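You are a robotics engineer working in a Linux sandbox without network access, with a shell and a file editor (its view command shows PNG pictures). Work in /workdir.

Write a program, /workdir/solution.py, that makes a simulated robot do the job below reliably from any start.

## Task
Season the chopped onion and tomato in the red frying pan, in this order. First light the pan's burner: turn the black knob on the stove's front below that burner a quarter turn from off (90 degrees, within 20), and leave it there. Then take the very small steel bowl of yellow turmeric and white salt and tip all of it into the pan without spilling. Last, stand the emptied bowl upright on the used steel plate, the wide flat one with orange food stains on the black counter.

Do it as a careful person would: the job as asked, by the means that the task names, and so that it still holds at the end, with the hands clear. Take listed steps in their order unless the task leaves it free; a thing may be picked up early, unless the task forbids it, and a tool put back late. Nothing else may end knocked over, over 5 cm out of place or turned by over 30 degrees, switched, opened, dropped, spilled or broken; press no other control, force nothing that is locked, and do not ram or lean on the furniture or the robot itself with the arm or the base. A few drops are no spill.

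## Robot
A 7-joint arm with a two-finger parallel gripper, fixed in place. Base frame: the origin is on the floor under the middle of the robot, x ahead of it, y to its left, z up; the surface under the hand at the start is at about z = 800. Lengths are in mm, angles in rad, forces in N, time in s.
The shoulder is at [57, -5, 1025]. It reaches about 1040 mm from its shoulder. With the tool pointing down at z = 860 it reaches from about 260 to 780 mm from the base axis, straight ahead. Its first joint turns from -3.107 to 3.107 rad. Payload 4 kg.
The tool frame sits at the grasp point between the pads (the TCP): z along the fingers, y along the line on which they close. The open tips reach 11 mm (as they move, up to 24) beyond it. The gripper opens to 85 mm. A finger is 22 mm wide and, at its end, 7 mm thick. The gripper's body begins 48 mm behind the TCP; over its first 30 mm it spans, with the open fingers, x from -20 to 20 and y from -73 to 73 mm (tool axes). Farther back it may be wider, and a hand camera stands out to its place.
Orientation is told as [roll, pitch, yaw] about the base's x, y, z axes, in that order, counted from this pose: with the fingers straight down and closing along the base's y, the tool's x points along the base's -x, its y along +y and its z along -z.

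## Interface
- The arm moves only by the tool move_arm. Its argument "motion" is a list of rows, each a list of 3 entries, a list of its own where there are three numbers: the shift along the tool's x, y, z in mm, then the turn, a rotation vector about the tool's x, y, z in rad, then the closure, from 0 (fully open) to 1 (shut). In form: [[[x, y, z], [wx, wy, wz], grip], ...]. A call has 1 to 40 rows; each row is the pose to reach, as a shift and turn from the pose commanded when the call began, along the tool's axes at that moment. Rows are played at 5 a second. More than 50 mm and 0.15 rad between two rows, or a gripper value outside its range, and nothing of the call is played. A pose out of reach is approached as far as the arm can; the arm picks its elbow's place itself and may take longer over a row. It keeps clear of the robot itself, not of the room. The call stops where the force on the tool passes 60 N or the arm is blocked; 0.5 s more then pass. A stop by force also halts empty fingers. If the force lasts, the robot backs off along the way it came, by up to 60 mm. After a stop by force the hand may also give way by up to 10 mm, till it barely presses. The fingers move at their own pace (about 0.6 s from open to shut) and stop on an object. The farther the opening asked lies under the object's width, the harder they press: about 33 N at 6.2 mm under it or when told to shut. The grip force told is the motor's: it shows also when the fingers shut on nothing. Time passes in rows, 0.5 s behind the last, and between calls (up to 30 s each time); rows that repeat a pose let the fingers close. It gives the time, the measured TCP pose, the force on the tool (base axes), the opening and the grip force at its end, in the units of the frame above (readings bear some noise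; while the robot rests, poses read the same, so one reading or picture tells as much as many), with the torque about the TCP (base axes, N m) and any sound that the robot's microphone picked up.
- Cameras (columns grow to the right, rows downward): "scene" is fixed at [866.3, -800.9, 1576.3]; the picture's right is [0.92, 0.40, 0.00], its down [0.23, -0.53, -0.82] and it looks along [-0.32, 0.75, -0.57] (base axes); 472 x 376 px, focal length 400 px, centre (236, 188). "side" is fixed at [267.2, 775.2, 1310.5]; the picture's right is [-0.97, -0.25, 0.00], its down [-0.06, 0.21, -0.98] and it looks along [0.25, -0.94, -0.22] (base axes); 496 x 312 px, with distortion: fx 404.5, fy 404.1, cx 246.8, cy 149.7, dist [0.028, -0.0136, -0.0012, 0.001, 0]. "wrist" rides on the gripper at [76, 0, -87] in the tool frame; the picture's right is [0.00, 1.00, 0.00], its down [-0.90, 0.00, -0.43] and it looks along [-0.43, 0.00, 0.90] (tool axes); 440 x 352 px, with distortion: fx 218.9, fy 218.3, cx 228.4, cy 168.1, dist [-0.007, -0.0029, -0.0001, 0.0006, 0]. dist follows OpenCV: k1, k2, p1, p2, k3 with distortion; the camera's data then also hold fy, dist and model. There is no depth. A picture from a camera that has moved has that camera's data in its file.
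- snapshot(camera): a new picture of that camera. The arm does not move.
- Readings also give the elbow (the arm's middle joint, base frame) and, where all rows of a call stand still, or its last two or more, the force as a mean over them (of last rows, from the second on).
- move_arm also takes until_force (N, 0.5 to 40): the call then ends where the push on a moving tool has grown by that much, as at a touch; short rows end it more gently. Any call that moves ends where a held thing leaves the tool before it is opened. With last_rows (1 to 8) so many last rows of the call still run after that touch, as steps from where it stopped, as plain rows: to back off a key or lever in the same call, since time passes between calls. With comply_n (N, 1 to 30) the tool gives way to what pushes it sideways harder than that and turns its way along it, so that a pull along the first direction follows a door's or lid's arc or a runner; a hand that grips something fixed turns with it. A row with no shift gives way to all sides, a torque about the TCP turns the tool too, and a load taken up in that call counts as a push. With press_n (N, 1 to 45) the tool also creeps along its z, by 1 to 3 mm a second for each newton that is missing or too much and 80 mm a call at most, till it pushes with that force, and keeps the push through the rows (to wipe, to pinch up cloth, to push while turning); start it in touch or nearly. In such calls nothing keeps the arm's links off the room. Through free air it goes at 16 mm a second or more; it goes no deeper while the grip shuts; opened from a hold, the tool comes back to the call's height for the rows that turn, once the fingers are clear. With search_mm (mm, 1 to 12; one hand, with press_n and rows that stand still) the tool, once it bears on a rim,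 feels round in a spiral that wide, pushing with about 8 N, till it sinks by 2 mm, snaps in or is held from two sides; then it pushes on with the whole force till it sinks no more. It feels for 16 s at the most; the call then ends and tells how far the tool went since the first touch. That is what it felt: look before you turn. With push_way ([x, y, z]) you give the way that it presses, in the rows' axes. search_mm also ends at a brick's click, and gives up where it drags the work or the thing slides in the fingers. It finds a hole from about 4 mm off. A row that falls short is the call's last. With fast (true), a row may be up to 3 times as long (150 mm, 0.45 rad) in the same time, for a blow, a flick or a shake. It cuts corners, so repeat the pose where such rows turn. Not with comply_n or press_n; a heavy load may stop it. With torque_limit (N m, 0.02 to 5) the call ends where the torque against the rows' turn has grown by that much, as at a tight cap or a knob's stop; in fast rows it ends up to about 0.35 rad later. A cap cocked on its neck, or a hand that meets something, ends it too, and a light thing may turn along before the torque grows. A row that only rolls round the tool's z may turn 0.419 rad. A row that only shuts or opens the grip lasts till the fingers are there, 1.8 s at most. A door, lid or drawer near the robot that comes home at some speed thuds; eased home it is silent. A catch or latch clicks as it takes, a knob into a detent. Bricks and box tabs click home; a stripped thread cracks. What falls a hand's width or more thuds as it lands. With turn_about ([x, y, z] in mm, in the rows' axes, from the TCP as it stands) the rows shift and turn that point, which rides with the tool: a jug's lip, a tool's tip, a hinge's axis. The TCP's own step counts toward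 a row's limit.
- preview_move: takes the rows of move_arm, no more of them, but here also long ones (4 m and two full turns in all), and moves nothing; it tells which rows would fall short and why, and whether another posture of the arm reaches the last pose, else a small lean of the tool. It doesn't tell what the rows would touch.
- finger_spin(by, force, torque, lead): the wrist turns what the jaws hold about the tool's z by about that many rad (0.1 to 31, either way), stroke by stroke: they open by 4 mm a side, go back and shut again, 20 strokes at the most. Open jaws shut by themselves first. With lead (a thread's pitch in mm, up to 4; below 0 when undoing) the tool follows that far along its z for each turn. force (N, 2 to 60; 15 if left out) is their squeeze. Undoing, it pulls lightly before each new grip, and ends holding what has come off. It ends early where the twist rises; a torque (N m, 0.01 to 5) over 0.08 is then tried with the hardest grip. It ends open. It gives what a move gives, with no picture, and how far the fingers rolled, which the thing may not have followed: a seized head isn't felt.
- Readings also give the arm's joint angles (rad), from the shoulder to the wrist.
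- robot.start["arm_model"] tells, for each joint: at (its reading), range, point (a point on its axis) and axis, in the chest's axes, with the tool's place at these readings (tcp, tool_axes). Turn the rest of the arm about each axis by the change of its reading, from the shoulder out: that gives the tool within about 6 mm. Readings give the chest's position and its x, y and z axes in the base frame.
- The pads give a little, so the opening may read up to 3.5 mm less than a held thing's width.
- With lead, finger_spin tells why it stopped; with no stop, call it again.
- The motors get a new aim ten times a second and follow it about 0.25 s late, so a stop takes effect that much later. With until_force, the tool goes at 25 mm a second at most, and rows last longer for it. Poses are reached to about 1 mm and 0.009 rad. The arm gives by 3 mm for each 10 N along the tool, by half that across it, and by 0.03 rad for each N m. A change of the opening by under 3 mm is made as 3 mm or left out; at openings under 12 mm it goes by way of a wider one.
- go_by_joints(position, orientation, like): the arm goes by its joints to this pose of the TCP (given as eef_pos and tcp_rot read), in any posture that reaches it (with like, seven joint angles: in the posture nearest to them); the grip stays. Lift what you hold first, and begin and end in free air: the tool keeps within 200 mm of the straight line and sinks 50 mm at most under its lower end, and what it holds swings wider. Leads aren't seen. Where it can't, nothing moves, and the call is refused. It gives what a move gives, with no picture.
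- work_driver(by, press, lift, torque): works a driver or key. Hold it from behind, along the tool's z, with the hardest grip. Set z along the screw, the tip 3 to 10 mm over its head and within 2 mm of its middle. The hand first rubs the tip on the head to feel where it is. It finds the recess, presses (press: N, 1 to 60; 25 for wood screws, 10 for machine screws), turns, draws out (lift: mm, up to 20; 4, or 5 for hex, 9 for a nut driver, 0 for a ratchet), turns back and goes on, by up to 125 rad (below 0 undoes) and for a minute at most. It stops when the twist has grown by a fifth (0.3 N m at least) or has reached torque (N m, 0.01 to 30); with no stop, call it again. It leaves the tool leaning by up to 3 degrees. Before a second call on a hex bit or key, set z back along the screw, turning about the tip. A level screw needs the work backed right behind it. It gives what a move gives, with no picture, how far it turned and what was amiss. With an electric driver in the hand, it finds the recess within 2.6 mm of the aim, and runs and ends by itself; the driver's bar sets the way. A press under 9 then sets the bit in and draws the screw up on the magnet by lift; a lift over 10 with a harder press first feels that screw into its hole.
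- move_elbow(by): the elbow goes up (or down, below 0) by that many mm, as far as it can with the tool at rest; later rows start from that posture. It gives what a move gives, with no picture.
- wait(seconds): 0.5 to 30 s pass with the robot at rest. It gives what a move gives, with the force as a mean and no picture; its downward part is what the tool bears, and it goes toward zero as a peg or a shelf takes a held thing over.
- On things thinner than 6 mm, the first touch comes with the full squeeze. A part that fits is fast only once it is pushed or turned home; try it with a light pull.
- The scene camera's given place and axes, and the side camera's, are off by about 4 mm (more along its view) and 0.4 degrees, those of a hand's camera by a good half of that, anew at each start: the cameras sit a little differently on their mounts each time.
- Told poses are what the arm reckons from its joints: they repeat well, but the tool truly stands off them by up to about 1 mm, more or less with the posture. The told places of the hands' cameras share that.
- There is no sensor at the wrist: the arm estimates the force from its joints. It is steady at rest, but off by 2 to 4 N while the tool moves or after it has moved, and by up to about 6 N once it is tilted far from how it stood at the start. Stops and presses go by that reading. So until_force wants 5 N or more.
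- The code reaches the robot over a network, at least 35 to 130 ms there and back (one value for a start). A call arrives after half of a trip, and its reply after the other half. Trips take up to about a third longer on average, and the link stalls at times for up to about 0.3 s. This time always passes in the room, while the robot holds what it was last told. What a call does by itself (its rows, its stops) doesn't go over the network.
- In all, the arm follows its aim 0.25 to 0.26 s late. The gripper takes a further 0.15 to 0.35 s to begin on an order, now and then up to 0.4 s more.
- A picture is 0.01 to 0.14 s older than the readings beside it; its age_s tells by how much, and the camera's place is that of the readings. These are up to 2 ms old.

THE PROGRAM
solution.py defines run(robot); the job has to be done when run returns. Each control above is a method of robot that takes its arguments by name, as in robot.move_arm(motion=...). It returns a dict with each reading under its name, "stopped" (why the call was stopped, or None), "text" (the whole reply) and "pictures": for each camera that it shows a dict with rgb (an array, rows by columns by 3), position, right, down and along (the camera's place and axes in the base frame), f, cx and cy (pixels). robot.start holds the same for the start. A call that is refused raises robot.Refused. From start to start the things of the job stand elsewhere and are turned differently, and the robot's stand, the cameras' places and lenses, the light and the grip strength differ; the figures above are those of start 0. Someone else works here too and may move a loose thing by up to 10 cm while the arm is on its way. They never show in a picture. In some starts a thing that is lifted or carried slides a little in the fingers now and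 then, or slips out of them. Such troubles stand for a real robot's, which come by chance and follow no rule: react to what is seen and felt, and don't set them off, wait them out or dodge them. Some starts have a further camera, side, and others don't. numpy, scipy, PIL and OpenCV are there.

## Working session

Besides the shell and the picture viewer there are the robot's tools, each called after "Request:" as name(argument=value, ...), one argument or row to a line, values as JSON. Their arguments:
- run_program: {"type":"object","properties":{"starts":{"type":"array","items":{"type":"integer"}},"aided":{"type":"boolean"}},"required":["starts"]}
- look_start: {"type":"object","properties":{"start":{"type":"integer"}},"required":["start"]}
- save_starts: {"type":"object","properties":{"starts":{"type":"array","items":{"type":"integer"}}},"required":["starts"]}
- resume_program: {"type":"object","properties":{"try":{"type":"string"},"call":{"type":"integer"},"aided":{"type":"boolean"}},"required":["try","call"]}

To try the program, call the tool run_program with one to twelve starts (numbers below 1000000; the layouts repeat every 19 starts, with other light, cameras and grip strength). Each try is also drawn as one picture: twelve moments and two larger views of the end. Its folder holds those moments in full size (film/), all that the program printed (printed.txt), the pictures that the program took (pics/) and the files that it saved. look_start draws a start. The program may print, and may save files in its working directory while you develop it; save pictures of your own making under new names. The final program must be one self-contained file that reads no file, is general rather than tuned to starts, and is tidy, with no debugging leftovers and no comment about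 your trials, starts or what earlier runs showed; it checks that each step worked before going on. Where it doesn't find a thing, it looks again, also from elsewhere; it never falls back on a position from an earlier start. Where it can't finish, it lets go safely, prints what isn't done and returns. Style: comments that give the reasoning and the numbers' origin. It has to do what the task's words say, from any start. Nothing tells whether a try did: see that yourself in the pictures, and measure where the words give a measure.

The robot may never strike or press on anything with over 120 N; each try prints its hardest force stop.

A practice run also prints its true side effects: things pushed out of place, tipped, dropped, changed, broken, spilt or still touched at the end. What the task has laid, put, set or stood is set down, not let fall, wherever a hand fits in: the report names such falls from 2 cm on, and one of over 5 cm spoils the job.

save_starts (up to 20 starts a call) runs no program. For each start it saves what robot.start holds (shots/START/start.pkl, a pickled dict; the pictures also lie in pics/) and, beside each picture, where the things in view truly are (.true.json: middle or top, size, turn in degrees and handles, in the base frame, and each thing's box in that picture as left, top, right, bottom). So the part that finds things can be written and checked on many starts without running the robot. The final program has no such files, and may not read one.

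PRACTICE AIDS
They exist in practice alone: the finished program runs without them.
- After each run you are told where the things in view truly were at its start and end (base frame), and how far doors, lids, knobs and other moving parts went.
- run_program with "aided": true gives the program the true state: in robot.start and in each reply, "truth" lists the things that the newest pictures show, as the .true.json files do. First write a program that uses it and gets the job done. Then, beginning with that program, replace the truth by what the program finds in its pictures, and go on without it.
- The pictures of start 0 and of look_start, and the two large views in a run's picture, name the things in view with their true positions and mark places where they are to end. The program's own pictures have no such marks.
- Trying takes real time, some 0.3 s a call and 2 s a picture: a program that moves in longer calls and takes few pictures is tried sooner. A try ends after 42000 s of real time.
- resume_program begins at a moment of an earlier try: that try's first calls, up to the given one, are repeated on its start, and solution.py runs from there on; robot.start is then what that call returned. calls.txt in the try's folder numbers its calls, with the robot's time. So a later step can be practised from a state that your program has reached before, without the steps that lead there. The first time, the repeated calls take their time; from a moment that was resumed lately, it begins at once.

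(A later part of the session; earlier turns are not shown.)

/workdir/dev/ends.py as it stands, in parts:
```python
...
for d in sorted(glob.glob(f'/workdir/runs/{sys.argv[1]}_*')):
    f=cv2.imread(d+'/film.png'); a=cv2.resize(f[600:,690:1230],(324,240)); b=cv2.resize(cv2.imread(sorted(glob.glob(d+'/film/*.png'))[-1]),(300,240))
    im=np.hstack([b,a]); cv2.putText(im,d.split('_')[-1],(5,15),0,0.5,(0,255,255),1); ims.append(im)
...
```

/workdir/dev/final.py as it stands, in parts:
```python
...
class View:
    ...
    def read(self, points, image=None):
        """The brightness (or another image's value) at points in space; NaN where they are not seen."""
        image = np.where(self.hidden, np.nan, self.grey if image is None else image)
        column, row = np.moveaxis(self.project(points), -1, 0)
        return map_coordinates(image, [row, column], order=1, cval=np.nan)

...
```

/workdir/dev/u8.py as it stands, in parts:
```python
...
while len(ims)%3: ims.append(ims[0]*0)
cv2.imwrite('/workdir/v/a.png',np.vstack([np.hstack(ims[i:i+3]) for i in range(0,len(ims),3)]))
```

```bash
cd /workdir && md5sum solution.py runs/037_start5000/solution.py && ls runs/037_start5000/pics/*.png | xargs -n1 basename | tr '\n' ' ' && python3 - <<'E'
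import glob,cv2,numpy as np
T=[]
for d in sorted(glob.glob('/workdir/runs/037_*')):
    W=sorted(glob.glob(d+'/pics/*_wrist.png'))[1:]
    rd=lambda i: cv2.imread(W[i])
    sq=lambda im: cv2.resize(im,(200,200),interpolation=cv2.INTER_AREA)
    end=cv2.imread(sorted(glob.glob(d+'/film/*.png'))[-1]); h,w=end.shape[:2]
    t=np.hstack([cv2.resize(rd(5),(250,200),interpolation=cv2.INTER_AREA),sq(rd(-4)[30:330,80:380]),sq(rd(-1)[30:330,80:380]),cv2.resize(end,(250,200),interpolation=cv2.INTER_AREA)])
    cv2.putText(t,d[-4:],(3,15),0,0.5,(0,255,255),1); T.append(t); print(len(W),end=' ')
cv2.imwrite('/workdir/v/a.png',np.vstack([np.hstack(T[i:i+2]) for i in range(0,10,2)]))
E
```

```text
4340bea39eecdd5ba4e489b18bd658db  solution.py
4340bea39eecdd5ba4e489b18bd658db  runs/037_start5000/solution.py
000_scene.png 000_side.png 000_wrist.png 001_scene.png 005_wrist.png 009_wrist.png 013_wrist.png 016_wrist.png 018_wrist.png 032_wrist.png 037_scene.png 041_wrist.png 043_wrist.png 046_wrist.png 048_wrist.png 052_wrist.png 054_wrist.png 062_wrist.png 064_scene.png 067_wrist.png 069_wrist.png 075_wrist.png 16 16 16 16 16 16 16 16 16 16 
```

View /workdir/v/a.png

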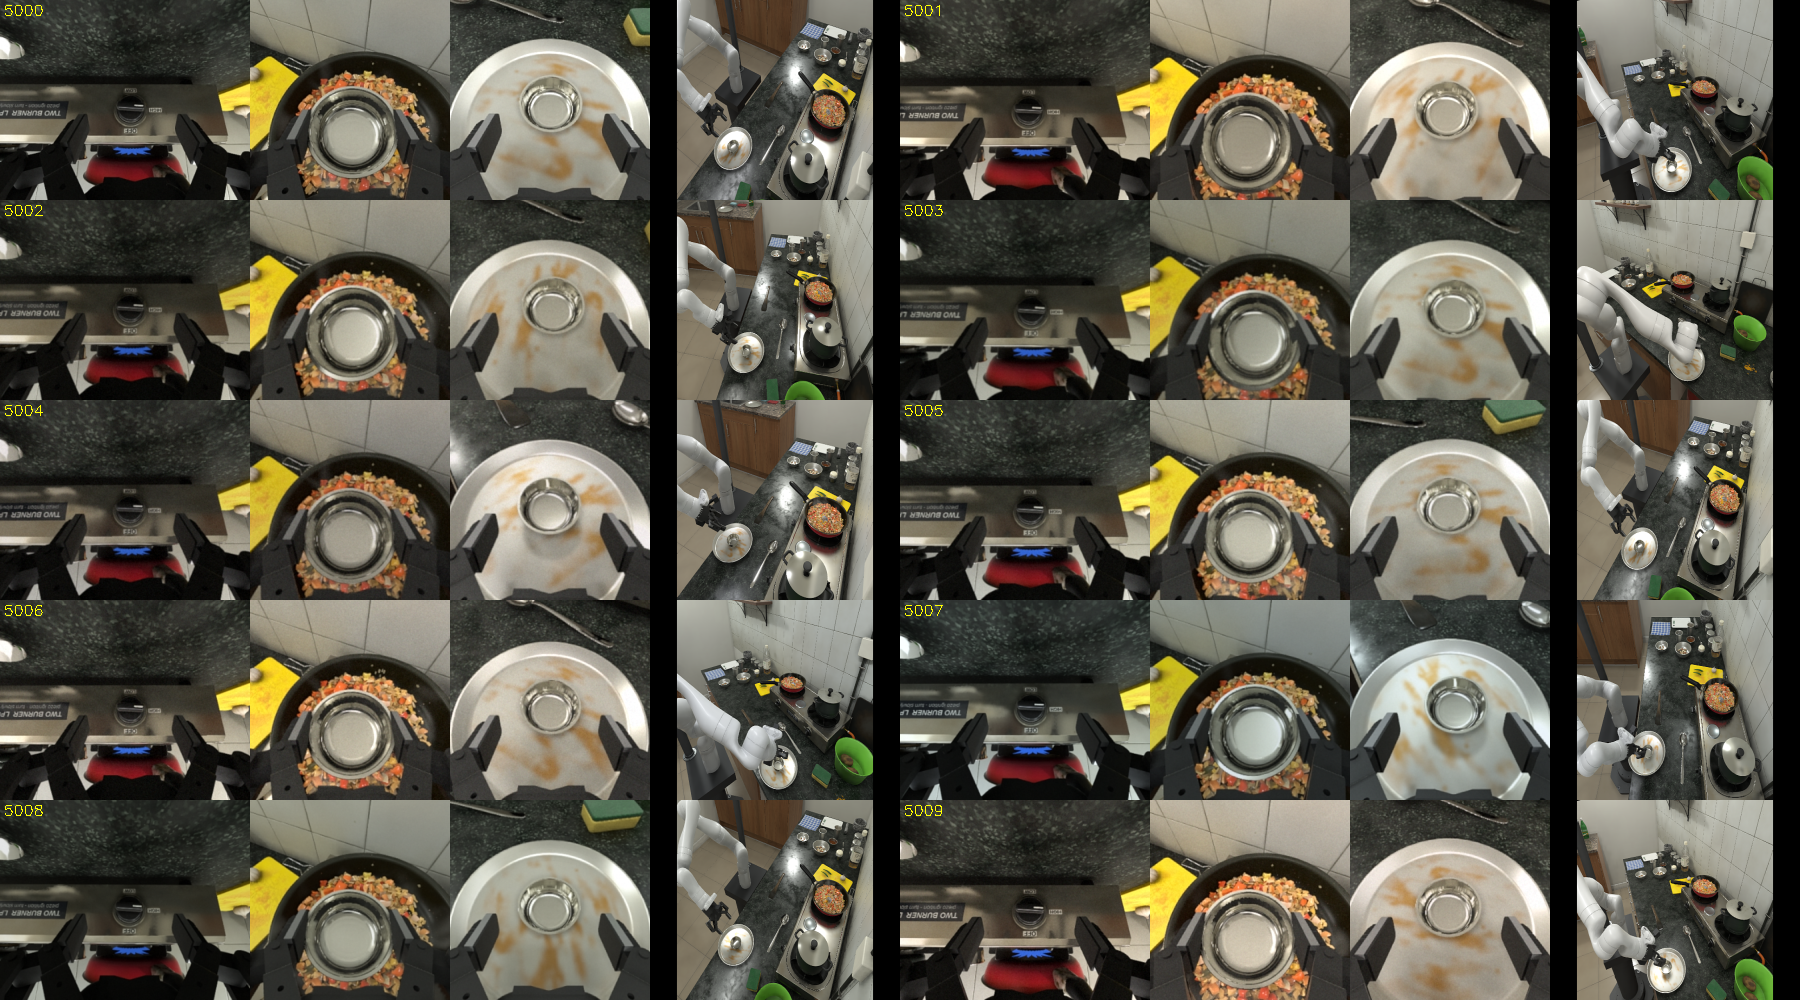

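```bash
cd /workdir && md5sum solution.py dev/final.py && python3 -c "import ast;ast.parse(open('solution.py').read());print('parses')" && wc -l solution.py
```

```text
4340bea39eecdd5ba4e489b18bd658db  solution.py
4340bea39eecdd5ba4e489b18bd658db  dev/final.py
parses
892 solution.py
```

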